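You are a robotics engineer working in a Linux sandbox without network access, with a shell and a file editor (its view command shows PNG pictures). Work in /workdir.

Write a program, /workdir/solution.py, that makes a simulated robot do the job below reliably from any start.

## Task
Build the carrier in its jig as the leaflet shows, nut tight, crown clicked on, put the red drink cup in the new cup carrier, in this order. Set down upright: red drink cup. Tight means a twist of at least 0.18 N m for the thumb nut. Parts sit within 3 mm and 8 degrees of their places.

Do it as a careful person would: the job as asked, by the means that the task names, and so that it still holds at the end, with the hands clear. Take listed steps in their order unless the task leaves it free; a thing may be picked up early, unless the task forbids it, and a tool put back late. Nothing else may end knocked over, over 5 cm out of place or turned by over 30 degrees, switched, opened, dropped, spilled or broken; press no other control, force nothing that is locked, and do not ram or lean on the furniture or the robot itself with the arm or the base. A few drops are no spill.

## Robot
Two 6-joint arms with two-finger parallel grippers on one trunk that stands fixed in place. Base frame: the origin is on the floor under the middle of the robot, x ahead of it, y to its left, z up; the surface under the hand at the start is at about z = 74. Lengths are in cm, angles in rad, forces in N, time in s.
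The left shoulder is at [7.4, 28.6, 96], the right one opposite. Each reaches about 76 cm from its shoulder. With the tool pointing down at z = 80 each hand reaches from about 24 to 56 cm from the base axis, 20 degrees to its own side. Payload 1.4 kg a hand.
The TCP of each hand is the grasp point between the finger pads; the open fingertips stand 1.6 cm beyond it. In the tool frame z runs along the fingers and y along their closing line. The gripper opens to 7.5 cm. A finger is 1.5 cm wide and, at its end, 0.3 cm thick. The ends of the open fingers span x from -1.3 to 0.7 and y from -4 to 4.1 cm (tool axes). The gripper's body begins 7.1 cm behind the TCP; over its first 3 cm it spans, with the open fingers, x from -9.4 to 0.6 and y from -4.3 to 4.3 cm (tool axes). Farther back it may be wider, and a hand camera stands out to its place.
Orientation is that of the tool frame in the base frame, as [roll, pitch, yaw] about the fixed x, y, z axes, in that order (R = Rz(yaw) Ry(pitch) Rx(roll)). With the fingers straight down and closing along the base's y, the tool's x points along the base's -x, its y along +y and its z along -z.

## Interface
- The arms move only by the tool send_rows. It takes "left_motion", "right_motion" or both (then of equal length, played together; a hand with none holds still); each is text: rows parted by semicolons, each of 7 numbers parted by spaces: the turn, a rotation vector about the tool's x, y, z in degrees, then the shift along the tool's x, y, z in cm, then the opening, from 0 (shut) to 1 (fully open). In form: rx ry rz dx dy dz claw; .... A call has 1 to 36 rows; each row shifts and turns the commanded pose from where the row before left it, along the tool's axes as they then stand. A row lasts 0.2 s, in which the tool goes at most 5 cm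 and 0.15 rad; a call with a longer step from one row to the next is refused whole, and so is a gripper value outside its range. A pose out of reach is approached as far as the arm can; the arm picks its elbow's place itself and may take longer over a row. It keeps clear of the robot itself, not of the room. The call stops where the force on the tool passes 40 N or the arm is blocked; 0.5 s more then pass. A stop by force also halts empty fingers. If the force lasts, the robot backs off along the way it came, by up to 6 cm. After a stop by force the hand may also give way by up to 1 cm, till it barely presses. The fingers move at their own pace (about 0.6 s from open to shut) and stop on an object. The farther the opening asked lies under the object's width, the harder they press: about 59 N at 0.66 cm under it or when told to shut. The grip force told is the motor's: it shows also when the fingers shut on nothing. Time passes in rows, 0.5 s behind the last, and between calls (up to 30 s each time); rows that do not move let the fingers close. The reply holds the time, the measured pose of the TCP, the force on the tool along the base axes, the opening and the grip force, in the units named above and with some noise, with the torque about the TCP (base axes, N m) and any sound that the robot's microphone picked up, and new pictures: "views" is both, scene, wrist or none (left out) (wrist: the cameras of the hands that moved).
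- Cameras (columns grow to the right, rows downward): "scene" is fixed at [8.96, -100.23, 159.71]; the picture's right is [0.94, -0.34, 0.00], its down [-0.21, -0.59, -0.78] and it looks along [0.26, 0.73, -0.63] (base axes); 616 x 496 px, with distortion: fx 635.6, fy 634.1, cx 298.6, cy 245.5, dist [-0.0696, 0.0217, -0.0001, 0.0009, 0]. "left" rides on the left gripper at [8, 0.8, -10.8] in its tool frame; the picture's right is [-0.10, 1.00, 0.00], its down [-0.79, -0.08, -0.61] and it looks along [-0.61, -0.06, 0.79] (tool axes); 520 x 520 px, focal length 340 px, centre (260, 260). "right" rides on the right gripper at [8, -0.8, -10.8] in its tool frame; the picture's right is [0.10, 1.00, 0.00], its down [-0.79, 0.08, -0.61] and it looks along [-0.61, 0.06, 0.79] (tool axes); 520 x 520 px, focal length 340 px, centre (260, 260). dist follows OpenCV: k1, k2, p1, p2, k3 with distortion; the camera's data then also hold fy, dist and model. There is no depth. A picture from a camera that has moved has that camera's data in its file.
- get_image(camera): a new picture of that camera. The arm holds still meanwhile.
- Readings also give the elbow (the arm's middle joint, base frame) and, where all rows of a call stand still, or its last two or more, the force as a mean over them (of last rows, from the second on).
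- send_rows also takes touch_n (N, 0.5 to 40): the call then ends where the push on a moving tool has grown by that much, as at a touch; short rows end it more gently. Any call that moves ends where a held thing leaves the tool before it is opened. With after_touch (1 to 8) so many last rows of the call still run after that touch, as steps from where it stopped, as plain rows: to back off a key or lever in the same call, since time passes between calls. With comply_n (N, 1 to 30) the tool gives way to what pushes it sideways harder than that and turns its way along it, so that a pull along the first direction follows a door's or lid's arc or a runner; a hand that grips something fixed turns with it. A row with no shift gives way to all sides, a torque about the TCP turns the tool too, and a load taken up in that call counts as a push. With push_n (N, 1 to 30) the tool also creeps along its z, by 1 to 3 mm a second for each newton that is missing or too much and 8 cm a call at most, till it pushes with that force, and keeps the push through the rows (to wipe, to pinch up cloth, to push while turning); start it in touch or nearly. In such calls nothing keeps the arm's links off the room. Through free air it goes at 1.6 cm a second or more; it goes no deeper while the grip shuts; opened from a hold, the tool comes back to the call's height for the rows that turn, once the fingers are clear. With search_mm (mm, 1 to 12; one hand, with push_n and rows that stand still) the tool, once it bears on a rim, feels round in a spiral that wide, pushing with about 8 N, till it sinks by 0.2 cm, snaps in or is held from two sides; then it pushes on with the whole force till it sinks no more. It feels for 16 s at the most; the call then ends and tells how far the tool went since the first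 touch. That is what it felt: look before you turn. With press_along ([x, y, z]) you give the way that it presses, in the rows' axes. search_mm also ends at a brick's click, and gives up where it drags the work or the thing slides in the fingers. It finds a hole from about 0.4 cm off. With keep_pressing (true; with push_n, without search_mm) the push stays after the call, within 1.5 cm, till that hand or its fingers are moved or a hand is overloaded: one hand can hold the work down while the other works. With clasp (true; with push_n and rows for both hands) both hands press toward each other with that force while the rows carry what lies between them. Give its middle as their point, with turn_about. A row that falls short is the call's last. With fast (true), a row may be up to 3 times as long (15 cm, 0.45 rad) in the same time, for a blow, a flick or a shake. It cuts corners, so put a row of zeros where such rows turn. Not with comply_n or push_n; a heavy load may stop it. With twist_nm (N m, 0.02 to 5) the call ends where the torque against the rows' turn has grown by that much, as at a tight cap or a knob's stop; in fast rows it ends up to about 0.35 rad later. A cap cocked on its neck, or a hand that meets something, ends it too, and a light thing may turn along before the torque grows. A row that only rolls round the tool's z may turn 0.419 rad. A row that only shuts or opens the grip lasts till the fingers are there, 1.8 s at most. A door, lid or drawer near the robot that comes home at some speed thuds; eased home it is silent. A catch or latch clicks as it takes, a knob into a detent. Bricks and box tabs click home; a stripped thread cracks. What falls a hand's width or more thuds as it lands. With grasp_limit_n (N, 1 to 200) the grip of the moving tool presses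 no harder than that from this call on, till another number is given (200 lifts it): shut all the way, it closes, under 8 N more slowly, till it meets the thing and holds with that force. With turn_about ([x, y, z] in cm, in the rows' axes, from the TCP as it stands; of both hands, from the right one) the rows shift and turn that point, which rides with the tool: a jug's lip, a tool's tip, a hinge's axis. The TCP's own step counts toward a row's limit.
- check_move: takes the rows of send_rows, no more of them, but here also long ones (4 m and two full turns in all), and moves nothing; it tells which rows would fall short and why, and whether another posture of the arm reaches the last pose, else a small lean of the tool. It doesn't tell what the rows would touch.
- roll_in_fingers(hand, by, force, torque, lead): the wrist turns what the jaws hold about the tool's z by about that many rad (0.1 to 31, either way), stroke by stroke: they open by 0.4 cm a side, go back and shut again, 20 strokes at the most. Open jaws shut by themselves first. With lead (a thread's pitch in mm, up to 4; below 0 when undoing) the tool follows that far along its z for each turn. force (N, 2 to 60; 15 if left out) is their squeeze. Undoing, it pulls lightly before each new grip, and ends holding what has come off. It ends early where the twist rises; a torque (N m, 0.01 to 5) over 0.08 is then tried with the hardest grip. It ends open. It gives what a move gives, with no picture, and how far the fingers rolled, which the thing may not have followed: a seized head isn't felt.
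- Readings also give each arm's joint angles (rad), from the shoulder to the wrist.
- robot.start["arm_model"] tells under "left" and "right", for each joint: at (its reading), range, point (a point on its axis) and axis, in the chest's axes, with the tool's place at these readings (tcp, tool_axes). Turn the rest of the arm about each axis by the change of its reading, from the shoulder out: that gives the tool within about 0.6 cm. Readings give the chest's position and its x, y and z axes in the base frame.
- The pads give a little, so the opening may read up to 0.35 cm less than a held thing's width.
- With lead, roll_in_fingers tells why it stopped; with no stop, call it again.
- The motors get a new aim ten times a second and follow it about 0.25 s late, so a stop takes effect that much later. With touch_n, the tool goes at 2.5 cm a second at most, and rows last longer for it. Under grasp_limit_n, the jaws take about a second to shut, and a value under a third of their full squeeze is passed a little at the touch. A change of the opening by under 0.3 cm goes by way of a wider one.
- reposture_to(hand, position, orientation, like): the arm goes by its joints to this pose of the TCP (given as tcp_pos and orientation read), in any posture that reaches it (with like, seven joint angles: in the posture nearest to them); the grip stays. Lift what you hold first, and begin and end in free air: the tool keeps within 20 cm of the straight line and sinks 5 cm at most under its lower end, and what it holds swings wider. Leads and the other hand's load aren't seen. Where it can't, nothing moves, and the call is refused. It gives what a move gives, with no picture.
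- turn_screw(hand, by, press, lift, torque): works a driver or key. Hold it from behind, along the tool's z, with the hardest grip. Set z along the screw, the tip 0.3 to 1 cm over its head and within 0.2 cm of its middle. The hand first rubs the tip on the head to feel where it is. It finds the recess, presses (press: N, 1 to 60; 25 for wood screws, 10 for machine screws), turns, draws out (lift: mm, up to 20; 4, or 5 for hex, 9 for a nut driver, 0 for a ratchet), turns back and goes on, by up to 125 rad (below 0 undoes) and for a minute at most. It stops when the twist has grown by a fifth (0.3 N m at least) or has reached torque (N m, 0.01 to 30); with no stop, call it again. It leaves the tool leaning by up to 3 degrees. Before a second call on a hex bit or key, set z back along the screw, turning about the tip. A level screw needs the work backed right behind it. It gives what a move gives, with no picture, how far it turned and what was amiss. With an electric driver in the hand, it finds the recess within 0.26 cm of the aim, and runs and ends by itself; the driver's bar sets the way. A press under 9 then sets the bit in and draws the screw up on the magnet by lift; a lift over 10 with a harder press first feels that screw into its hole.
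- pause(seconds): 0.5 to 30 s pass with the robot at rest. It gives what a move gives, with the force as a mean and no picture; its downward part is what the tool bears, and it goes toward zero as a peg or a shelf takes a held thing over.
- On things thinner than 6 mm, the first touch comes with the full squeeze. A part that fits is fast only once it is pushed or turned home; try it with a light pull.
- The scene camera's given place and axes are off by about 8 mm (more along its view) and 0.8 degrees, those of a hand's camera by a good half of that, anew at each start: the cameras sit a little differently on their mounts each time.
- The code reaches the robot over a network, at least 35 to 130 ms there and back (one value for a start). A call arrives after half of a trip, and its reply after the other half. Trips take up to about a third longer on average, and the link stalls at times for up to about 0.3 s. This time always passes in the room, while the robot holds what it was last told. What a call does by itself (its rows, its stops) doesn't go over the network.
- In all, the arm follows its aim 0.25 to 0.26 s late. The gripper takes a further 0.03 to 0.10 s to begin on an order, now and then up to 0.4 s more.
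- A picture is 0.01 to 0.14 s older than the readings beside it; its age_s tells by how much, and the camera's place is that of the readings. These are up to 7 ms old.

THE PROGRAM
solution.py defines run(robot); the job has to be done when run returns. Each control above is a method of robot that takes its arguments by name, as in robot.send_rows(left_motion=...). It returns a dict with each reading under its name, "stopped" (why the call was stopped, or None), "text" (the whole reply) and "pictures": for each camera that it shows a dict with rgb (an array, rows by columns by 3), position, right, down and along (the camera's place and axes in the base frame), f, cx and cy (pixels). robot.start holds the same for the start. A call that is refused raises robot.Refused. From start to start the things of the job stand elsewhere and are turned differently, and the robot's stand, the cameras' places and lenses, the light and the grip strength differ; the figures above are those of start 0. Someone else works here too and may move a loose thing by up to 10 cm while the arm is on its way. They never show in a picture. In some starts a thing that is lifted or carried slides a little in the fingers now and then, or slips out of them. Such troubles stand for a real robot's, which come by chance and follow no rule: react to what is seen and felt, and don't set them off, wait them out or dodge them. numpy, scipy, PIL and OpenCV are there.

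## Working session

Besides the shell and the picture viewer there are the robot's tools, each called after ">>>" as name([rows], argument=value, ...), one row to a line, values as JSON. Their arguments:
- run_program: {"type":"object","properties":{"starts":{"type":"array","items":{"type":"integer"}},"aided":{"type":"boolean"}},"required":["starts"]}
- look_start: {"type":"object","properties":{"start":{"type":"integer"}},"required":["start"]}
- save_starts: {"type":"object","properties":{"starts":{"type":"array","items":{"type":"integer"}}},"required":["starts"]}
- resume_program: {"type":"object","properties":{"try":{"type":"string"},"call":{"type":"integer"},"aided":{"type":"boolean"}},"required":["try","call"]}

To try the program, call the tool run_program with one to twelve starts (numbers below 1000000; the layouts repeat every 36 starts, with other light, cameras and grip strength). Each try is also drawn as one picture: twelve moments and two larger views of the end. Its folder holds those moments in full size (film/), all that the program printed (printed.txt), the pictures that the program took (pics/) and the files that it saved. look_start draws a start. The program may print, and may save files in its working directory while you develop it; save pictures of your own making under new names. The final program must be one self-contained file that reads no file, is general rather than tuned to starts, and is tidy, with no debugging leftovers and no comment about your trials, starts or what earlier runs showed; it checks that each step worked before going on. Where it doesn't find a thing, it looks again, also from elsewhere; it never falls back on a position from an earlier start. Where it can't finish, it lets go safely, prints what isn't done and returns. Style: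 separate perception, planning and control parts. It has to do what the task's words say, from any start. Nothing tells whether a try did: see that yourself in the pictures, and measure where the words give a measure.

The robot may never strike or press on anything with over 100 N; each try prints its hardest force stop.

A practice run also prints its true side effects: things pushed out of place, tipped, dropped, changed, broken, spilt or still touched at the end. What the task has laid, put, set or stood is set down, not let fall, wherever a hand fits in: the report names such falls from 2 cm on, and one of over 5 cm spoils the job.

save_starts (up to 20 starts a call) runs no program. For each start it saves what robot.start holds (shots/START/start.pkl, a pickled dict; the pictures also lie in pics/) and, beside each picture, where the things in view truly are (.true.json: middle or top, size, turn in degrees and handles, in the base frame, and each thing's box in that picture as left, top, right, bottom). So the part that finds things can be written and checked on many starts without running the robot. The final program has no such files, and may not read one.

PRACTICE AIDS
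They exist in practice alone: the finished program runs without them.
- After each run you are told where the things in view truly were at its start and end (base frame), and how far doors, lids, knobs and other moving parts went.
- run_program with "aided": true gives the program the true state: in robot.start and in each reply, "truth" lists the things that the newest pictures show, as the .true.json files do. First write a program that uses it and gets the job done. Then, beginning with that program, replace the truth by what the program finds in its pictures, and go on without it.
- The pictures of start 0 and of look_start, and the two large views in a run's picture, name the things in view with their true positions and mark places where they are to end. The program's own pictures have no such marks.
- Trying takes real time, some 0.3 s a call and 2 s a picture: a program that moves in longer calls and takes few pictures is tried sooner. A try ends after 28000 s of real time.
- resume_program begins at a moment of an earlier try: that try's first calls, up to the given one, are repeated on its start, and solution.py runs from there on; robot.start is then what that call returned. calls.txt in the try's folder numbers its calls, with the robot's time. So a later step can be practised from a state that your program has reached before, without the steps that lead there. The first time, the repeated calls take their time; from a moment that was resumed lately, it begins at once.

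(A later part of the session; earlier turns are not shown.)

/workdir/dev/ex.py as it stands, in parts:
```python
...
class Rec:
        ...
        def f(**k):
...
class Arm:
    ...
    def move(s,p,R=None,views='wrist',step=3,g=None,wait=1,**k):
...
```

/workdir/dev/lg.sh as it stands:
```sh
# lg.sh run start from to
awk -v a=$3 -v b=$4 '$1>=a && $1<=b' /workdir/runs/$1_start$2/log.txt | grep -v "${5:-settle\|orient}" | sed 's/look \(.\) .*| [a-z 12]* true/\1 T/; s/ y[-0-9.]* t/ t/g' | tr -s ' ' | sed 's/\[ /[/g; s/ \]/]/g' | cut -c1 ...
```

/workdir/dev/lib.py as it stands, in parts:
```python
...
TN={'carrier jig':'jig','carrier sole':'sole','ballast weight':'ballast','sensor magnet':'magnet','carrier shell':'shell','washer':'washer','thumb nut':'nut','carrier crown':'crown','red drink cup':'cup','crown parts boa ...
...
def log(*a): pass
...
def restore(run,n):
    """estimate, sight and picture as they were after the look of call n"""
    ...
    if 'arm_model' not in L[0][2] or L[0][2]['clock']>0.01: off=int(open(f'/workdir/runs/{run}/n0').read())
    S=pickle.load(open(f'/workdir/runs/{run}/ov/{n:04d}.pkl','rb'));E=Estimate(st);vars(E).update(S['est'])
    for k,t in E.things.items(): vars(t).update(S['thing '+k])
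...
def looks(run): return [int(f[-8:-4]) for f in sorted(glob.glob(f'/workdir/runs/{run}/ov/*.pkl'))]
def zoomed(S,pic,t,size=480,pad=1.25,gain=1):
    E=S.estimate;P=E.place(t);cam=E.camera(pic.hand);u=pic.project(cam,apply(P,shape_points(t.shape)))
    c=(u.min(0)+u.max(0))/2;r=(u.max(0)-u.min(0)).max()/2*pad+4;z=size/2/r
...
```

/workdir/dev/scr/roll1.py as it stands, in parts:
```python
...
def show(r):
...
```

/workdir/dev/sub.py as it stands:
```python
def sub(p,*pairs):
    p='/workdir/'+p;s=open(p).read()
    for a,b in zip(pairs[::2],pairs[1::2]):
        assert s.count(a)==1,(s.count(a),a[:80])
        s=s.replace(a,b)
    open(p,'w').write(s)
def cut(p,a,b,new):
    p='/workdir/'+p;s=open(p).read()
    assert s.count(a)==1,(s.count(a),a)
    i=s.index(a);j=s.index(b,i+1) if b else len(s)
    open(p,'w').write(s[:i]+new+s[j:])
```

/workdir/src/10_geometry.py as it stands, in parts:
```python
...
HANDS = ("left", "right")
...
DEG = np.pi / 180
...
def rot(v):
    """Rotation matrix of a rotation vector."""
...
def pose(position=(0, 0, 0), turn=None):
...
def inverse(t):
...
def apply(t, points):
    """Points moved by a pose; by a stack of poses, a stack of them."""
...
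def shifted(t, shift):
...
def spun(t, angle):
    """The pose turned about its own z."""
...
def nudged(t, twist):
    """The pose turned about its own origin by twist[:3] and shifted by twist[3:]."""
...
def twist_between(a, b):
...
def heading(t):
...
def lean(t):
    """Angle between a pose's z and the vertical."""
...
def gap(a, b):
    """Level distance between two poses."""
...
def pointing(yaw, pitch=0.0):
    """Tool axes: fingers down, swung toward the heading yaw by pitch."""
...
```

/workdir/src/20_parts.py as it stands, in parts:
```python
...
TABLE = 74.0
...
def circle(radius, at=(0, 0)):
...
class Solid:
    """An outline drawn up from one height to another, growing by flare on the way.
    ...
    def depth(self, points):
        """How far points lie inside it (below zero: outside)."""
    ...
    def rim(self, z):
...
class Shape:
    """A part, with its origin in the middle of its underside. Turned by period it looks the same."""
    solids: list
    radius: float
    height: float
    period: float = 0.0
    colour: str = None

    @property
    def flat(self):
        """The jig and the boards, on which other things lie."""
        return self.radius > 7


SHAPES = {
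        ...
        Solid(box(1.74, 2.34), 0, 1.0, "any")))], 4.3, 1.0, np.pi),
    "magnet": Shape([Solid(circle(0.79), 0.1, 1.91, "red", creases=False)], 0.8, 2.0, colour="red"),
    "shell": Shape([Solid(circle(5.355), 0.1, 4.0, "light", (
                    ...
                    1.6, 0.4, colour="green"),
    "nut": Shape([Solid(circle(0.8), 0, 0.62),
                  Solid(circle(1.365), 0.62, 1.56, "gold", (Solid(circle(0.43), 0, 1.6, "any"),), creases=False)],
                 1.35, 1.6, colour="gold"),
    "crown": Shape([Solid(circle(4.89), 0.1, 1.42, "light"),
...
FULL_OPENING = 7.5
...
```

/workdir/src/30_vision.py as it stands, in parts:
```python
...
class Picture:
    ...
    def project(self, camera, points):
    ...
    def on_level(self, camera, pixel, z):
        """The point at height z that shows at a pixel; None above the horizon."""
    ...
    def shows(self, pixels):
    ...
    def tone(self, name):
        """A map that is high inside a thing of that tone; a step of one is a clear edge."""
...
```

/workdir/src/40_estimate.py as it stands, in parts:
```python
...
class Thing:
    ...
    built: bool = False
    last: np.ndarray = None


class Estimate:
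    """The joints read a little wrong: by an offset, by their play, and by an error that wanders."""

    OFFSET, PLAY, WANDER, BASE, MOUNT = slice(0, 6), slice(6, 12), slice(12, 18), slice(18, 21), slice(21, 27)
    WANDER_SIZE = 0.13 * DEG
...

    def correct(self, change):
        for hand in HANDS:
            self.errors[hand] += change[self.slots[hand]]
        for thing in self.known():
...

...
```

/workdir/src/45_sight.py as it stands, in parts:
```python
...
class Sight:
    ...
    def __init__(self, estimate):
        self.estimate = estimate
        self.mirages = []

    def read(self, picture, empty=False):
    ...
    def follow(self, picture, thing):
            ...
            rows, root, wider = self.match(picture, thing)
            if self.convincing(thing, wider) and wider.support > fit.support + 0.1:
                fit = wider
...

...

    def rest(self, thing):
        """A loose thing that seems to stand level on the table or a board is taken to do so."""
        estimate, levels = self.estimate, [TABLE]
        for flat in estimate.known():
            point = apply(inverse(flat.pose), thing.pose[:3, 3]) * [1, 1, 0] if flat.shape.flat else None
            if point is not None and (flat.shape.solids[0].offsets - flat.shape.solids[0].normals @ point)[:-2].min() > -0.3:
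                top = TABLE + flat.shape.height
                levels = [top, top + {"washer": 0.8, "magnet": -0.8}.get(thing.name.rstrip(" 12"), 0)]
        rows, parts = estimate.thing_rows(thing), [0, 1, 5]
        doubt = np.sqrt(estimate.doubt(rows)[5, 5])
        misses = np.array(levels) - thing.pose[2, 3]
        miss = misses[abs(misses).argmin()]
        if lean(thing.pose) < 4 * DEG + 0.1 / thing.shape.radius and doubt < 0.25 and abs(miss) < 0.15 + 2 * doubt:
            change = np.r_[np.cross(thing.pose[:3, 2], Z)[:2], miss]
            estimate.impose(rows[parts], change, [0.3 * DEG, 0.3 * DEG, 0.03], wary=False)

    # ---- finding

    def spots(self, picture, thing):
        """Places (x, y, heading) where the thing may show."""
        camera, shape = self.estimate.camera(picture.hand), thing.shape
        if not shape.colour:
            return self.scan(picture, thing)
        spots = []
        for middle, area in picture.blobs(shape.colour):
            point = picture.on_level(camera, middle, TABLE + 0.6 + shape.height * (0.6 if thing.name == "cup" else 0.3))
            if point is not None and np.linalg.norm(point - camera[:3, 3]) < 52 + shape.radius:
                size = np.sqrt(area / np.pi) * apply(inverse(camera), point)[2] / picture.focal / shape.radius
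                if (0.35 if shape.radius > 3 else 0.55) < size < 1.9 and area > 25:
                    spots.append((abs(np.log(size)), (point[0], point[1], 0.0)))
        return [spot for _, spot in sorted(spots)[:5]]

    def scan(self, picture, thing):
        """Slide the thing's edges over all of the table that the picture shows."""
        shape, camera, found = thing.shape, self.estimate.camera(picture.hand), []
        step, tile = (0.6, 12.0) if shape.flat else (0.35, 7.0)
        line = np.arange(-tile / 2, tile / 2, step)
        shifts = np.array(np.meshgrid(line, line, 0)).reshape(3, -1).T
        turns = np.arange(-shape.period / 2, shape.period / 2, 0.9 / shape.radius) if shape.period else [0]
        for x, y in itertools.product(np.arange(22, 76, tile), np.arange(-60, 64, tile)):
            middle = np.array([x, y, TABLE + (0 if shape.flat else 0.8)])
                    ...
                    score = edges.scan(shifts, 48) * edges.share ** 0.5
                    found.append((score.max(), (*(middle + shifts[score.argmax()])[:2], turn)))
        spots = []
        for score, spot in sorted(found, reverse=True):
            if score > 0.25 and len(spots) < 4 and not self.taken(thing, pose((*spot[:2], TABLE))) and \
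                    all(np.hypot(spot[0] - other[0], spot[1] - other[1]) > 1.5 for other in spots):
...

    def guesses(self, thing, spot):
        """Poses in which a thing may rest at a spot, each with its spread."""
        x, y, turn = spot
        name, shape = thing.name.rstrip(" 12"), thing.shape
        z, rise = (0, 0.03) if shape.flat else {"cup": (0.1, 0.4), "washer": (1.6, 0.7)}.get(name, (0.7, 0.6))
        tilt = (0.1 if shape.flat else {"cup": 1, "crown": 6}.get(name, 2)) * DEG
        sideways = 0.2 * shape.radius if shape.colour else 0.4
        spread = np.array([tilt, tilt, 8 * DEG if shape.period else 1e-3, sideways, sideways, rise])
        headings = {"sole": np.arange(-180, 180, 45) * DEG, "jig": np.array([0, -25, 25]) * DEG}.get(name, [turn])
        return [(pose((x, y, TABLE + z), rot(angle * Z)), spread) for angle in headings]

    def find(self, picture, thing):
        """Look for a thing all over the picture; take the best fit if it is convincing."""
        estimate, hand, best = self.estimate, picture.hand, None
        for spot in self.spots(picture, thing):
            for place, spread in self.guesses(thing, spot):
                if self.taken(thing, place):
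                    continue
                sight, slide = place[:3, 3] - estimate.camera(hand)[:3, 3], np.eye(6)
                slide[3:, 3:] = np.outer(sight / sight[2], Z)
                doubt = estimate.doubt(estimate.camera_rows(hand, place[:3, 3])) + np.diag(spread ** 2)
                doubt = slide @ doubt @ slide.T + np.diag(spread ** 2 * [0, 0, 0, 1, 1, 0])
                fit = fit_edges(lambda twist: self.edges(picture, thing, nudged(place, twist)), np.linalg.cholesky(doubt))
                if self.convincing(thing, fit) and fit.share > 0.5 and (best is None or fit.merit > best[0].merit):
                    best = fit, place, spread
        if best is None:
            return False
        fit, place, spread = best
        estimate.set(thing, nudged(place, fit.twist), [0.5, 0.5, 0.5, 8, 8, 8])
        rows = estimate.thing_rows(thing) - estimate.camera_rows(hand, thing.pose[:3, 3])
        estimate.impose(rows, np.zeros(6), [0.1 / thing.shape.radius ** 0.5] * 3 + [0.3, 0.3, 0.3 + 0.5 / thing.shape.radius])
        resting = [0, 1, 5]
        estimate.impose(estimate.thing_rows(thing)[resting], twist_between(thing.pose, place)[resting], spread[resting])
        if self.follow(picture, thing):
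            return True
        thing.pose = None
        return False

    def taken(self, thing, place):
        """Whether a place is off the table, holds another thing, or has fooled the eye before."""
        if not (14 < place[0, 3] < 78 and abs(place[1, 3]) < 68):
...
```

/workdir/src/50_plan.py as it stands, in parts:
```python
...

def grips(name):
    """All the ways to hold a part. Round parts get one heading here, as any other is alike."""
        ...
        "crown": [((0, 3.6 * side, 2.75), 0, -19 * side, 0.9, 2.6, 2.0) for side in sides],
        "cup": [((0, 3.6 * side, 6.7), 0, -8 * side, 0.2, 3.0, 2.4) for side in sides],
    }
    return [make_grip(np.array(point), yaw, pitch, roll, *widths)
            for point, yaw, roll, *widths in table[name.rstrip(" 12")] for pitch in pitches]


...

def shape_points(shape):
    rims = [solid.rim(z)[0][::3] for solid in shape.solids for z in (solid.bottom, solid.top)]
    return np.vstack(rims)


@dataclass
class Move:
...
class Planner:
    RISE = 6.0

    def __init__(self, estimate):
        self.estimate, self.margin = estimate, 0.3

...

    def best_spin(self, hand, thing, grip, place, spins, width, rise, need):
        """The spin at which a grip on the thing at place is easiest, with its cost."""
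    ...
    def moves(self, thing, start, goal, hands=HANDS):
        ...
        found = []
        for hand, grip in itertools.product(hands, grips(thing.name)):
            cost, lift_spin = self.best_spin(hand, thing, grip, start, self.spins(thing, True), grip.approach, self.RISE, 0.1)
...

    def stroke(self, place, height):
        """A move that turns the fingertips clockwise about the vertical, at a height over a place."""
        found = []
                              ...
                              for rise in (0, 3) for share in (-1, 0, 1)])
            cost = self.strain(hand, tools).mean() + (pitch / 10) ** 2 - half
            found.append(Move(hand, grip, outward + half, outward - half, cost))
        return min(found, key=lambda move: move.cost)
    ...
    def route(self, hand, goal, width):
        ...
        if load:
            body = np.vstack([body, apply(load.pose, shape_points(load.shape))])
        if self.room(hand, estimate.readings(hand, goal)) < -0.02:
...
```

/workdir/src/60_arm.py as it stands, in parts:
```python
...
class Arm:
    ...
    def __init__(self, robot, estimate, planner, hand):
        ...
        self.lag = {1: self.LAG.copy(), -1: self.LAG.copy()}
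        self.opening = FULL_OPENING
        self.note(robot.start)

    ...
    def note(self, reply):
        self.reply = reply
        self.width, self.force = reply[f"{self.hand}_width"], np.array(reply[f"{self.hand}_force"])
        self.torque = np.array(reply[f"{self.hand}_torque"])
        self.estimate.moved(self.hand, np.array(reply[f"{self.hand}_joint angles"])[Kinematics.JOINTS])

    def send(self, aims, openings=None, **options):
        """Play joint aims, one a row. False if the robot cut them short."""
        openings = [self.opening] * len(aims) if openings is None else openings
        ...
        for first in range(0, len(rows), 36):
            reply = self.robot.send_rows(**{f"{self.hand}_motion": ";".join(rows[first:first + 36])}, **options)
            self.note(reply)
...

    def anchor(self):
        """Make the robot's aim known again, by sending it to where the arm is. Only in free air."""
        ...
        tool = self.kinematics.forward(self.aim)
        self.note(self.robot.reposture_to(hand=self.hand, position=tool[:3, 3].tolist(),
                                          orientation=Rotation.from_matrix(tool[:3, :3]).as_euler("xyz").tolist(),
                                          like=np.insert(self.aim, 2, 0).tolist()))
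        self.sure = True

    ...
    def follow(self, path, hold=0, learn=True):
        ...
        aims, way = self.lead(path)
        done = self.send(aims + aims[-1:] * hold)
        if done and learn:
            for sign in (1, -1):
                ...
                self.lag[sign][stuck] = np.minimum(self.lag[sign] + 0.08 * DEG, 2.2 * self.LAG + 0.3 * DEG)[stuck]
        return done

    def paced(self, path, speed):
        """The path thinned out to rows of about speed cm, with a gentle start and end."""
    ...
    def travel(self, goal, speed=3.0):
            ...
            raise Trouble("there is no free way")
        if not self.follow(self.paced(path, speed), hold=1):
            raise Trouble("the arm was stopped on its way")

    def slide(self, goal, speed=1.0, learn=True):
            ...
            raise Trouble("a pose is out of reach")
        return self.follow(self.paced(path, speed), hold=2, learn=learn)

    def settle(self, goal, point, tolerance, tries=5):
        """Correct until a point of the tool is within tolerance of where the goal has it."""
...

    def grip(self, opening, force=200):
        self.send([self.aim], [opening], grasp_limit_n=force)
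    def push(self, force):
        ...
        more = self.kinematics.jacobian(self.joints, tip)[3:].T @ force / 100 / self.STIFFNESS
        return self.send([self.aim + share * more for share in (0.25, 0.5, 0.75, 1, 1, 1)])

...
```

```bash
cd /workdir/dev; cp -r ../src ../dev/src_017; python3 - <<'EOF'
from sub import *
sub('src/20_parts.py',
'''    """A part, with its origin in the middle of its underside. Turned by period it looks the same."""''',
'''    """A part, with its origin in the middle of its underside. Turned by period it looks the same.

    One that may topple has a waist: the height at which it is held across. Reversible, it has no top side."""''',
'''    colour: str = None

    @property''','''    colour: str = None
    waist: float = None
    reversible: bool = False

    def __post_init__(self):
        self.points = np.vstack([solid.rim(z)[0][::3] for solid in self.solids for z in (solid.bottom, solid.top)])

    @property''',
'''0.8, 2.0, colour="red"),''','''0.8, 2.0, 0, "red", 1.0, True),''',
'''    "nut": Shape([Solid(circle(0.8), 0, 0.62),
                  Solid(circle(1.365), 0.62, 1.56, "gold", (Solid(circle(0.43), 0, 1.6, "any"),), creases=False)],
                 1.35, 1.6, colour="gold"),''',
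'''    "nut": Shape([Solid(circle(0.79), 0, 0.58, "any", (Solid(circle(0.46), 0, 0.5, "any"),), weight=0.8),
                  Solid(circle(1.365), 0.58, 1.56, "gold", (Solid(circle(0.44), 0.6, 1.6, "any"),), creases=False)],
                 1.35, 1.6, 0, "gold", 1.05),''')
s=open('../src/50_plan.py').read()
s=s.replace('''def shape_points(shape):
    rims = [solid.rim(z)[0][::3] for solid in shape.solids for z in (solid.bottom, solid.top)]
    return np.vstack(rims)


''','').replace('shape_points(load.shape)','load.shape.points')
open('../src/50_plan.py','w').write(s)
s=open('lib.py').read().replace('shape_points(t.shape)','t.shape.points');open('lib.py','w').write(s)

sub('src/45_sight.py',
'''        self.estimate = estimate
        self.mirages = []
''','''        self.estimate = estimate
''',
'wider.support > fit.support + 0.1:','wider.support > min(fit.support + 0.1, 0.8):')
cut('src/45_sight.py','    def rest(self, thing):','    def scan(self, picture, thing):','''    def rest(self, thing):
        """A loose thing that seems to rest flat on the table or a board is taken to do so."""
        estimate, shape, levels = self.estimate, thing.shape, [TABLE]
        for other in estimate.known():
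            point = apply(inverse(other.pose), thing.pose[:3, 3]) * [1, 1, 0]
            if other.built and gap(other.pose, thing.pose) < other.shape.radius + shape.radius:
                return
            if other.shape.flat and other.shape.solids[0].depth(point + 0.6 * Z) > -0.3:
                top = TABLE + other.shape.height
                levels = [top, top + {"washer": 0.8, "magnet": -0.8}.get(thing.kind, 0)]
        rows, axis = estimate.thing_rows(thing), thing.pose[:3, 2]
        if shape.waist and abs(axis[2]) < 0.5:
            tilts, slant, foot = np.cross(axis, Z)[None], -axis[2:], thing.pose[2, 3] - shape.radius
        else:
            tilts, slant = np.eye(3)[:2], np.cross(axis, Z)[:2] * np.sign(axis[2])
            foot = thing.pose[2, 3] - shape.height * (axis[2] < 0)
        doubt, misses = np.sqrt(estimate.doubt(rows)[5, 5]), np.array(levels) - foot
        miss = misses[abs(misses).argmin()]
        if np.linalg.norm(slant) < 4 * DEG + 0.1 / shape.radius and doubt < 0.25 and abs(miss) < 0.15 + 2 * doubt:
            estimate.impose(np.vstack([tilts @ rows[:3], rows[5]]), np.r_[slant, miss],
                            [0.3 * DEG] * len(slant) + [0.03], wary=False)

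    # ---- finding

    def spots(self, picture, thing):
        """Places (x, y, z, heading) where the thing may show."""
        camera, shape, spots = self.estimate.camera(picture.hand), thing.shape, []
        if thing.last is not None and shape.radius > 3 and not shape.flat and self.over_jig(thing.last):
            spots = [(*thing.last[:2, 3], z, heading(thing.last))
                     for z in np.arange(TABLE + 1.5, min(thing.last[2, 3] + 0.6, TABLE + 8), 1.0)]
        if not shape.colour:
            return spots + self.scan(picture, thing)
        ranked, middle = [], shape.height * (0.6 if thing.name == "cup" else 0.3)
        for pixel, area in picture.blobs(shape.colour):
            ends = [picture.on_level(camera, pixel, TABLE + middle + z) for z in (7.0, 0.7)]
            if ends[0] is None or np.linalg.norm(ends[1] - camera[:3, 3]) > 52 + shape.radius or area <= 25:
                continue
            for point in self.landings(thing, np.linspace(*ends, 43) - middle * Z):
                size = np.sqrt(area / np.pi) * apply(inverse(camera), point)[2] / picture.focal / shape.radius
                if (0.35 if shape.radius > 3 else 0.5) < size < 1.9:
                    ranked.append((abs(np.log(size)), (*point, 0.0)))
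        return spots + [spot for _, spot in sorted(ranked)[:5]]

    def over_jig(self, place):
        jig = self.estimate["jig"]
        return jig.pose is not None and gap(place, jig.pose) < jig.shape.radius + 2

    def landings(self, thing, line):
        """The points of a falling line at which a small stray part would rest on what is built, else its end."""
        inside = np.zeros(len(line), bool)
        if thing.last is not None and thing.shape.radius < 3:
            for other in self.estimate.known():
                for solid in other.shape.solids if other.built else ():
                    inside |= solid.depth(apply(inverse(other.pose), line)) > 0
        return line[1:][inside[1:] & ~inside[:-1]][:3] if inside.any() else line[-1:]

''')
sub('src/45_sight.py',
'''found.append((score.max(), (*(middle + shifts[score.argmax()])[:2], turn)))''',
'''found.append((score.max(), (*(middle + shifts[score.argmax()]), turn)))''',
'''not self.taken(thing, pose((*spot[:2], TABLE))) and''','''not self.taken(thing, pose(spot[:3])) and''')
cut('src/45_sight.py','    def guesses(self, thing, spot):',None,'''    def guesses(self, thing, spot):
        """Poses in which a thing may rest at a spot, each with its spread."""
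        (x, y, z, turn), shape = spot, thing.shape
        tilt, rise = {"cup": (1, 0.4), "crown": (6, 0.6), "washer": (2, 0.7)}.get(thing.kind, (2, 0.6))
        if shape.flat:
            z, tilt, rise = TABLE, 0.1, 0.03
        elif z < TABLE + 1:
            z += {"cup": -0.6, "washer": 0.9}.get(thing.kind, 0)
        else:
            tilt = 7
        sideways = 0.2 * shape.radius if shape.colour else 0.4 if z < TABLE + 1 else 0.8
        spread = np.array([tilt * DEG, tilt * DEG, 8 * DEG if shape.period else 1e-3, sideways, sideways, rise])
        headings = {"sole": np.arange(-180, 180, 45) * DEG, "jig": np.array([0, -25, 25]) * DEG}.get(thing.kind, [turn])
        found = [(pose((x, y, z), rot(angle * Z)), spread) for angle in headings]
        if shape.waist:
            if not shape.reversible:
                found.append((pose((x, y, z + shape.height), rot(np.pi * X)), spread))
            for angle in np.arange(0, 180 if shape.reversible else 360, 45) * DEG:
                lying = pose((x, y, z + shape.radius), rot(angle * Z) @ rot(np.pi / 2 * Y))
                found.append((lying @ pose(-shape.waist * Z), spread + [0, 0, 14 * DEG, 0, 0, 0]))
        return found

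    def overlap(self, picture, thing, place):
        """How well a thing's silhouette and the patch of its colour cover each other."""
        camera, drawn = self.estimate.camera(picture.hand), np.zeros_like(picture.free)
        for solid in thing.shape.solids:
            rims = picture.project(camera, apply(place, np.vstack([solid.rim(z)[0] for z in (solid.bottom, solid.top)])))
            cv2.fillConvexPoly(drawn, cv2.convexHull(np.round(rims).astype(np.int32)), 1)
        near = cv2.dilate(drawn, np.ones((1 + int(0.8 * np.sqrt(drawn.sum())),) * 2, np.uint8)) & picture.free
        coloured, drawn = picture.tone(thing.shape.colour)[near > 0] > 0.4, drawn[near > 0] > 0
        return (coloured & drawn).sum() / max((coloured | drawn).sum(), 1)

    def candidates(self, picture, thing, spots):
        """The convincing fits at these spots, best first: (merit, pose, the guess, its spread)."""
        estimate, hand, found = self.estimate, picture.hand, []
        for place, spread in [guess for spot in spots for guess in self.guesses(thing, spot)]:
            if self.taken(thing, place):
                continue
            sight, slide = place[:3, 3] - estimate.camera(hand)[:3, 3], np.eye(6)
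            slide[3:, 3:] = np.outer(sight / min(sight[2], -0.3 * np.linalg.norm(sight)), Z)
            doubt = estimate.doubt(estimate.camera_rows(hand, place[:3, 3])) + np.diag(spread ** 2)
            doubt = slide @ doubt @ slide.T + np.diag(spread ** 2 * [0, 0, 0, 1, 1, 0])
            fit = fit_edges(lambda twist: self.edges(picture, thing, nudged(place, twist)), np.linalg.cholesky(doubt))
            if self.convincing(thing, fit) and fit.share > 0.45:
                fitted = nudged(place, fit.twist)
                merit = fit.merit + (self.overlap(picture, thing, fitted) - 0.2 * fit.share if thing.shape.waist else 0)
                found.append((merit, fitted, place, spread))
        return sorted(found, key=lambda candidate: -candidate[0])

    def adopt(self, picture, thing, fitted, place, spread):
        """Begin anew with a thing at a fitted pose. False if it does not hold up."""
        estimate, resting = self.estimate, [0, 1, 5]
        estimate.set(thing, fitted, [0.5, 0.5, 0.5, 8, 8, 8])
        rows = estimate.thing_rows(thing) - estimate.camera_rows(picture.hand, fitted[:3, 3])
        estimate.impose(rows, np.zeros(6), [0.1 / thing.shape.radius ** 0.5] * 3 + [0.3, 0.3, 0.3 + 0.5 / thing.shape.radius])
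        estimate.impose(estimate.thing_rows(thing)[resting], twist_between(thing.pose, place)[resting], spread[resting])
        if not self.follow(picture, thing):
            thing.pose = None
        return thing.pose is not None

    def find(self, picture, thing):
        """Look for a thing all over the picture."""
        found = self.candidates(picture, thing, self.spots(picture, thing))
        return bool(found) and self.adopt(picture, thing, *found[0][1:])

    def review(self, picture, thing):
        """From nearby, check which way up a part is that may topple."""
        waist, foot = apply(thing.pose, thing.shape.waist * Z), apply(thing.pose, thing.shape.points)[:, 2].min()
        found = self.candidates(picture, thing, [(*waist[:2], foot, 0.0)])
        likeness = [fitted[:3, 2] @ thing.pose[:3, 2] for _, fitted, *_ in found]
        alike = [merit for (merit, *_), like in zip(found, likeness) if (abs(like) if thing.shape.reversible else like) > 0.9]
        log("    review", [(round(c[0], 2), round(like, 1)) for c, like in zip(found, likeness)][:4])  #D
        if found and found[0][0] > max(alike, default=0) + 0.03:
            self.adopt(picture, thing, *found[0][1:])

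    def taken(self, thing, place):
        """Whether a place is off the table or holds another thing. A stray part may lie on what is built."""
        if not (14 < place[0, 3] < 78 and abs(place[1, 3]) < 68):
            return True
        for other in self.estimate.known():
            beneath = other.built and thing.last is not None and other.shape is not thing.shape
            if other is not thing and not other.holder and not beneath and other.shape.flat == thing.shape.flat and \\
                    gap(place, other.pose) < 0.75 * (other.shape.radius + thing.shape.radius) + 0.3:
                return True
        return False
''')
sub('src/40_estimate.py','''    last: np.ndarray = None

''','''    last: np.ndarray = None

    @property
    def kind(self):
        return self.name.rstrip(" 12")

''')
EOF
cat > t_att.py <<'EOF'
from lib import *
# attitude test: re-find small parts in recorded looks
for run in sys.argv[2:]:
  for name in sys.argv[1].split(','):
    name=name.replace('_',' ');out=[]
    for n in looks(run):
        S0=pickle.load(open(f'/workdir/runs/{run}/ov/{n:04d}.pkl','rb'));s=S0['thing '+name]
        if s['holder'] or s['built']: continue
        E,S,pic,d=restore(run,n);t=E[name]
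        c=[x for x in d.get('truth',[]) if TN.get(x['name'])==t.kind]
        if not c: continue
        ref=t.pose if t.pose is not None else t.last
        x=c[0] if ref is None else min(c,key=lambda x:np.linalg.norm(ref[:2,3]-x['centre'][:2]))
        cam=E.camera(pic.hand);dist=np.linalg.norm(cam[:3,3]-x['centre'])
        if dist>50 or not pic.shows(pic.project(cam,np.array(x['centre']))): continue
        t.pose=None;f=[c for c in S.candidates(pic,t,S.spots(pic,t)) if np.linalg.norm(c[1][:2,3]-x['centre'][:2])<3.5]
        if not f: out.append(f'{dist:.0f}:none');continue
        a=f[0][1][:3,2];o=[c[0] for c in f if (abs(c[1][:3,2]@a) if t.shape.reversible else c[1][:3,2]@a)<.8]
        out.append(f"{dist:.0f}:{lean(f[0][1])/DEG:.0f}{'/%.0f'%(np.arctan2(a[1],a[0])/DEG) if abs(a[2])<.5 else ''}+{(f[0][0]-max(o,default=f[0][0]-.99))*100:.0f}")
    print(run,name,' '.join(out),flush=True)
EOF
time python3 t_att.py nut 020_start18 020_start30 017_start0 017_start1 017_start5 017_start11
```

```text
020_start18 nut 41:178+9 41:4+2 29:179+3 21:178+18 21:178+5 21:179+14 18:178+4 18:179+10
020_start30 nut 44:90/-147+99 38:91/-147+9 44:90/-148+24 43:90/-148+37 29:100/-147+21 22:100/-146+99 21:93/-148+99 21:97/-149+99 19:95/-146+99 18:94/-148+99
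017_start0 nut 40:1+15 42:89/-133+5 43:2+15 42:1+22 41:1+99 41:1+99 40:none 42:none 21:2+29 19:1+31 17:1+99 15:1+28
017_start1 nut 39:2+30 48:3+20 40:1+37 42:1+21 29:3+17 27:2+28 25:179+15 25:none 26:2+26 25:2+28 22:2+25 21:1+28 20:1+99 21:2+26 34:1+32 33:1+59 31:none 32:1+33 21:1+99 18:1+99 16:1+99 14:0+28
017_start5 nut 44:3+22 46:2+17 40:2+27 46:2+18 26:2+26 24:1+29 22:1+99 22:1+99 22:0+99 23:1+29 21:1+29 19:1+31 17:1+28 15:1+21
017_start11 nut 40:3+31 22:0+30 19:0+39 17:0+34 15:2+33
real	0m47.611s
user	0m44.391s
sys	0m2.383s
```

```bash
cd /workdir/dev; python3 - <<'EOF'
from sub import *
sub('src/45_sight.py',
'''                merit = fit.merit + (self.overlap(picture, thing, fitted) - 0.2 * fit.share if thing.shape.waist else 0)
''','''                merit = fit.merit
                if thing.shape.waist:
                    faint_collar = 0.06 * (fitted[2, 2] < -0.8)
                    merit += self.overlap(picture, thing, fitted) - 0.2 * fit.share + faint_collar
''')
sub('src/40_estimate.py',
'''    def correct(self, change):
''','''    def correct(self, change):
        self.covariance = (self.covariance + self.covariance.T) / 2
''')
# ---- planner
sub('src/50_plan.py','''0, -8 * side, 0.2, 3.0, 2.4)''','''0, -8 * side, 0.5, 3.0, 2.4)''','''def grips(name):''','''def grips(kind):''','''table[name.rstrip(" 12")]''','''table[kind]''','grips(thing.name)','grips(thing.kind)',
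'''    RISE = 6.0
''','''    RISE = 6.0
    LEANS = np.array([43, 36, 25, 0, -20, -29, -35]) * DEG
    YAWS = np.arange(-180, 180, 20) * DEG
''')
cut('src/50_plan.py','    def best_spin(','    def stroke(','''    def easiest(self, hand, tools, thing, width, need, extra=0.0):
        """Of a stack of tool poses at a thing, the cost and the index of the easiest one to come down on."""
        costs = self.strain(hand, tools) + extra
        costs += 0.15 * sum(self.strain(hand, shifted(tools, share * self.RISE * Z)) for share in (0.5, 1))
        points, best = gripper_points(hand, width), (np.inf, 0)
        for i in np.argsort(costs):
            if costs[i] >= best[0]:
                break
            swept = apply(tools[i], points) + np.array([0, 0.8, 2])[:, None, None] * Z
            room = self.clearance(swept[swept[..., 2] > swept[0, :, 2].min() + 0.3], [thing])
            if room > need:
                best = min(best, (costs[i] + 6 * max(0.5 - room, 0), i))
        return best

    def spins(self, thing, lifting):
        """The turns about its axis that leave a thing as it is. The washer's ledge leaves room on two sides only."""
        board = self.estimate["crown board"]
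        board = board.last if board.pose is None else board.pose
        if thing.name == "washer" and lifting and board is not None and thing.pose[2, 3] > TABLE + 0.9 and gap(thing.pose, board) < 13:
            return heading(board) - heading(thing.pose) + np.array([0, -12, 12, -24, 24, 180, 168, 192]) * DEG
        return np.arange(0, 2 * np.pi - 1e-6, thing.shape.period or 10 * DEG)

    def moves(self, thing, start, goal):
        """The ways to carry a thing from start to goal in one grip, best first."""
        found, lifts, sets = [], self.spins(thing, True), self.spins(thing, False)
        starts, goals = (np.array([spun(place, spin) for spin in spins]) for place, spins in ((start, lifts), (goal, sets)))
        for hand, grip in itertools.product(HANDS, grips(thing.kind)):
            cost, first = self.easiest(hand, starts @ grip.tool, thing, grip.approach, 0.1)
            if cost < np.inf:
                more, last = self.easiest(hand, goals @ grip.tool, thing, grip.release, 0.0)
                if more < np.inf:
                    found.append(Move(hand, grip, lifts[first], sets[last], 0.5 * cost + more + grip.cost))
        return sorted(found, key=lambda move: move.cost)

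    def free_spots(self, thing, near, count):
        """Some points of the bare table, short of the leaflet behind the jig; the roomiest and nearest first."""
        spots, chosen, reach = [], [], thing.shape.radius + 1.0
        ring = np.vstack([circle(radius).points[::3] for radius in (0.4 * reach, reach)])
        ring = np.c_[ring, np.full(len(ring), 0.6)]
        for x, y in itertools.product(np.arange(25, self.estimate["jig"].pose[0, 3] + 3, 2.0), np.arange(-44, 45, 2.0)):
            room = self.clearance(ring + (x, y, TABLE), [thing], table=False)
            if room > 0.5:
                spots.append((np.hypot(x - near[0], y - near[1]) + 4 * max(3 - room, 0), x, y))
        for _, x, y in sorted(spots):
            if len(chosen) < count and all(np.hypot(x - other[0], y - other[1]) > 5 for other in chosen):
                chosen.append(np.array([x, y, TABLE]))
        return chosen

    def relay(self, thing, goal):
        """A move to a place on the table from which another grip or hand takes the thing to its goal."""
        options = []
        for spot in self.free_spots(thing, (36, goal[1, 3] / 2 + thing.pose[1, 3] / 4), 10):
            for turn in (heading(thing.pose), heading(goal))[:2 if thing.shape.period else 1]:
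                place = pose(spot, rot(turn * Z))
                first = len(options) < 3 and gap(place, thing.pose) > 3 and self.moves(thing, thing.pose, place)
                second = first and self.moves(thing, place, goal)
                if second:
                    options.append((first[0].cost + second[0].cost, first[0], place))
        return min(options, key=lambda option: option[0], default=(np.inf, None, None))

    def landings(self, thing, held, axes, spots):
        """Tool poses that put a held thing on the table: at each spot, with the given axes turned to each heading."""
        points = apply(pose(turn=axes) @ held, thing.shape.points)
        foot = np.r_[points.mean(0)[:2], points[:, 2].min()]
        return np.array([pose(spot, rot(yaw * Z)) @ pose(-foot, axes) for spot in spots for yaw in self.YAWS])

    def aside(self, thing):
        """A tool pose that sets a held thing down on the table, as level as can be; None if there is none."""
        tool, place = self.estimate.tool(thing.holder), self.estimate.place(thing)
        spots = self.free_spots(thing, place[:2, 3], 8)
        for share in (1, 0.5, 0) if spots else ():
            axes = rot(share * np.cross(place[:3, 2], Z)) @ tool[:3, :3]
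            tools = self.landings(thing, thing.pose, axes, spots)
            far = 0.1 * np.linalg.norm(tools[:, :2, 3] - tool[:2, 3], axis=1)
            cost, best = self.easiest(thing.holder, tools, thing, 2 * thing.shape.radius * (thing.shape.radius < 4.5) + 2, 0.0, far)
            if cost < np.inf:
                return tools[best]
        return None

    def leaning(self, thing, place, pitch):
        """Tool poses that take a toppled part across its waist with the hand leaning by pitch."""
        waist, foot = apply(place, thing.shape.waist * Z), apply(place, thing.shape.points)[:, 2].min()
        along, tools = np.arctan2(place[1, 2], place[0, 2]), []
        for yaw in (along, along + np.pi) if abs(place[2, 2]) < 0.96 else self.YAWS:
            axes = pointing(yaw, pitch)
            tip = waist + 0.55 * axes[:, 2]
            tip[2] = max(tip[2], foot + 0.08 + 0.55 * abs(np.sin(pitch)))
            tools.append(pose(tip - axes @ TIP, axes))
        return np.array(tools)

    def tumble(self, thing):
        """A move that turns a toppled part toward upright by leaning the hand, and the tool's pose to let go at.

        One such move turns it by a quarter at most: from upside down onto its side, or from there upright."""
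        width, options = 2 * thing.shape.radius, []
        for hand, first in itertools.product(HANDS, self.LEANS):
            tools = self.leaning(thing, thing.pose, first)
            for group in tools[:, None] if len(tools) == 2 else [tools]:
                cost, best = self.easiest(hand, group, thing, width + 1.6, 0.1)
                for last in self.LEANS if cost < np.inf else ():
                    held = inverse(group[best]) @ thing.pose
                    tilt = lean(pose(turn=pointing(0, last)) @ held) / DEG
                    tilt = min(tilt, 180 - tilt) if thing.shape.reversible else tilt
                    left = tilt / 6 if tilt < 25 else 12 + abs(tilt - 90) / 6 if 70 < tilt < 108 else 30 if tilt > 170 else np.inf
                    options.append((0.3 * cost + left, hand, held, last, 70 < tilt < 108))
        spots, best = self.free_spots(thing, (thing.pose[:2, 3] + (34, 0)) / 2, 8), (np.inf, None, None)
        for cost, hand, held, last, lying in sorted(options, key=lambda option: option[0]):
            if cost >= best[0] or not spots:
                break
            tools = self.landings(thing, held, pointing(0, last), spots)
            more, index = self.easiest(hand, tools, thing, width + 1.6, 0.1, self.raising(thing, tools @ held) if lying else 0.0)
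            if cost + 0.3 * more < best[0]:
                best = cost + 0.3 * more, Move(hand, Grip(inverse(held), width, width + 1.6, width + 1.6), 0, 0, cost), tools[index]
        return best[1:]

    def raising(self, thing, places):
        """How awkward it would be to begin standing a part up that lies at each of these places."""
        tools = np.array([[self.leaning(thing, place, pitch)[side] for place in places] for pitch, side in ((36 * DEG, 1), (-35 * DEG, 0))])
        return np.min([self.strain(hand, stack) for hand in HANDS for stack in tools], axis=0)

''')
sub('src/50_plan.py','''    def stroke(self, place, height):
        """A move that turns the fingertips clockwise about the vertical, at a height over a place."""''',
'''    def stroke(self, place, height, busy):
        """A move that turns the fingertips clockwise about the vertical over a place, if as easy with the busy hand."""''',
'''(pitch / 10) ** 2 - half
''','''(pitch / 10) ** 2 - half + 0.4 * (hand != busy)
''')
# ---- arm
sub('src/60_arm.py',
'''        self.opening = FULL_OPENING
        self.note(robot.start)''','''        self.opening, self.sounds = FULL_OPENING, []
        self.note(robot.start)''',
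'''        self.reply = reply
''','''        self.reply = reply
        self.sounds += [str(reply["heard"])] if reply.get("heard") else []
''',
'''    def send(self, aims, openings=None, **options):
        """Play joint aims, one a row. False if the robot cut them short."""''',
'''    def call(self, control, **arguments):
        """Use one of the robot's controls. Where that is cut short, the robot's aim is no longer known."""
        try:
            self.note(getattr(self.robot, control)(**arguments))
            why = self.reply["stopped"] or next((key for key in self.reply if "out of reach" in key), None)
        except self.robot.Refused as refusal:
            why = str(refusal)
        if why:
            self.aim, self.sure = self.joints, False
            self.planner.margin += 0.4 * ("out of reach" in why)
            raise Trouble(why)

    def send(self, aims, openings=None, **options):
        """Play joint aims, one a row."""''')
cut('src/60_arm.py','''            reply = self.robot.send_rows(''','    def anchor','''            self.call("send_rows", **{f"{self.hand}_motion": ";".join(rows[first:first + 36])}, **options)

''')
cut('src/60_arm.py','''        self.note(self.robot.reposture_to(''','        self.sure = True','''        self.call("reposture_to", hand=self.hand, position=tool[:3, 3].tolist(), like=np.insert(self.aim, 2, 0).tolist(),
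                  orientation=Rotation.from_matrix(tool[:3, :3]).as_euler("xyz").tolist())
''')
sub('src/60_arm.py',
'''        done = self.send(aims + aims[-1:] * hold)
        if done and learn:''','''        self.send(aims + aims[-1:] * hold)
        if learn:''',
'''[stuck]
        return done
''','''[stuck]
''',
'''        if not self.follow(self.paced(path, speed), hold=1):
            raise Trouble("the arm was stopped on its way")
''','''        self.follow(self.paced(path, speed), hold=1)
''',
'''        return self.follow(self.paced(path, speed), hold=2, learn=learn)''','''        self.follow(self.paced(path, speed), hold=2, learn=learn)''',
'''        return self.send([self.aim + share * more''','''        self.send([self.aim + share * more''')
cut('src/60_arm.py','    def settle(','    def grip(','''    def step(self, goal, learn=True):
        self.follow(self.estimate.readings(self.hand, goal)[None], hold=2, learn=learn)

    def miss(self, goal, point):
        """From where the goal has a point of the tool to where that point is."""
        return apply(self.tool, point) - apply(goal, point)

    def creep(self, goal, point, tolerance, tries=3):
        """Come down on a pose in short steps, so that no joint turns back, until a point of the tool is on its mark."""
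        for attempt in range(tries):
            for rise in (0.9, 0.6, 0.35, 0.15, 0.0)[attempt == 0:]:
                self.step(shifted(goal, rise * Z))
            log("   creep", self.miss(goal, point) * 10)  #D
            if np.linalg.norm(self.miss(goal, point)[:2]) < tolerance:
                return

    def touch_down(self, goal):
        """Go down through a pose until something bears the tool or its load."""
        self.slide(shifted(goal, 0.3 * Z), speed=0.6)
        for depth in np.arange(0.1, 4.5, 0.25):
            self.step(shifted(goal, -depth * Z), learn=False)
            if self.miss(goal, TIP)[2] + depth > 0.6:
                return

''')
EOF
grep -h "  twist" ../runs/017_start*/log.txt | awk 'NF==3{print $3}' | sort -n | awk '{a[NR]=$1} END{print NR,a[1],a[int(NR*.1)],a[int(NR/2)],a[int(NR*.9)],a[NR]}'; bash lg.sh 017 5 405 460 "look\|settle"
```

```text
78 -0.06 -0.03 0.0 0.03 0.07
 410 stroke [-1.74 -0.55 2.09] 2.63 [-7.1 2.3 0.2]
 411 twist 0.03
 416 stroke [-1.72 -0.73 1.81] 2.55 [-7. 3.7 0.9]
 417 twist 0.01
 422 stroke [-1.73 -0.74 1.52] 2.47 [4.2 -3.5 0.5]
 423 twist 0.0
 429 stroke [-1.7 -0.74 1.13] 2.42 [-5.2 2.9 1.7]
 430 twist 11.44 -0.01 -1.42 2.42
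 431 twist 3.44 0.0 -1.27 2.42
 432 twist -4.56 0.0 -1.51 2.42
 433 twist -12.56 0.02 -1.49 2.42
 434 twist -20.56 -0.03 -1.16 2.42
 435 twist -28.56 0.02 -1.45 2.42
 436 twist -36.56 0.0 -1.52 2.42
 437 twist -44.56 0.02 -1.36 2.42
 438 twist -52.56 -0.01 -1.67 2.42
 439 twist -60.56 -0.01 -1.5 2.42
 440 twist -68.56 0.01 -1.36 2.42
 441 twist -76.56 0.05 -1.67 2.42
 442 twist -84.56 0.09 -1.97 2.42
 448 stroke [-1.75 0.03 1.02] 2.57 [3.7 -3.1 -0.1]
 449 twist 11.44 0.11 -2.22 2.57
 450 twist 9.72 0.21 -1.99 2.57
 451 twist 8.22 0.24 -2.22 2.57
 452 twist 6.72 0.23 -2.63 2.57
 453 twist 5.22 0.22 -2.8 2.57
 454 twist 3.72 0.21 -2.63 2.57
 455 twist 2.22 0.24 -2.86 2.57
 456 twist 0.72 0.3 -2.8 2.57
 457 twist -0.78 0.36 -3.2 2.57
 460 tight [-1.11 0.35 0.32]
 460 ===== crown clock 864 real 924
 460 move crown right 0.59 20.56
```

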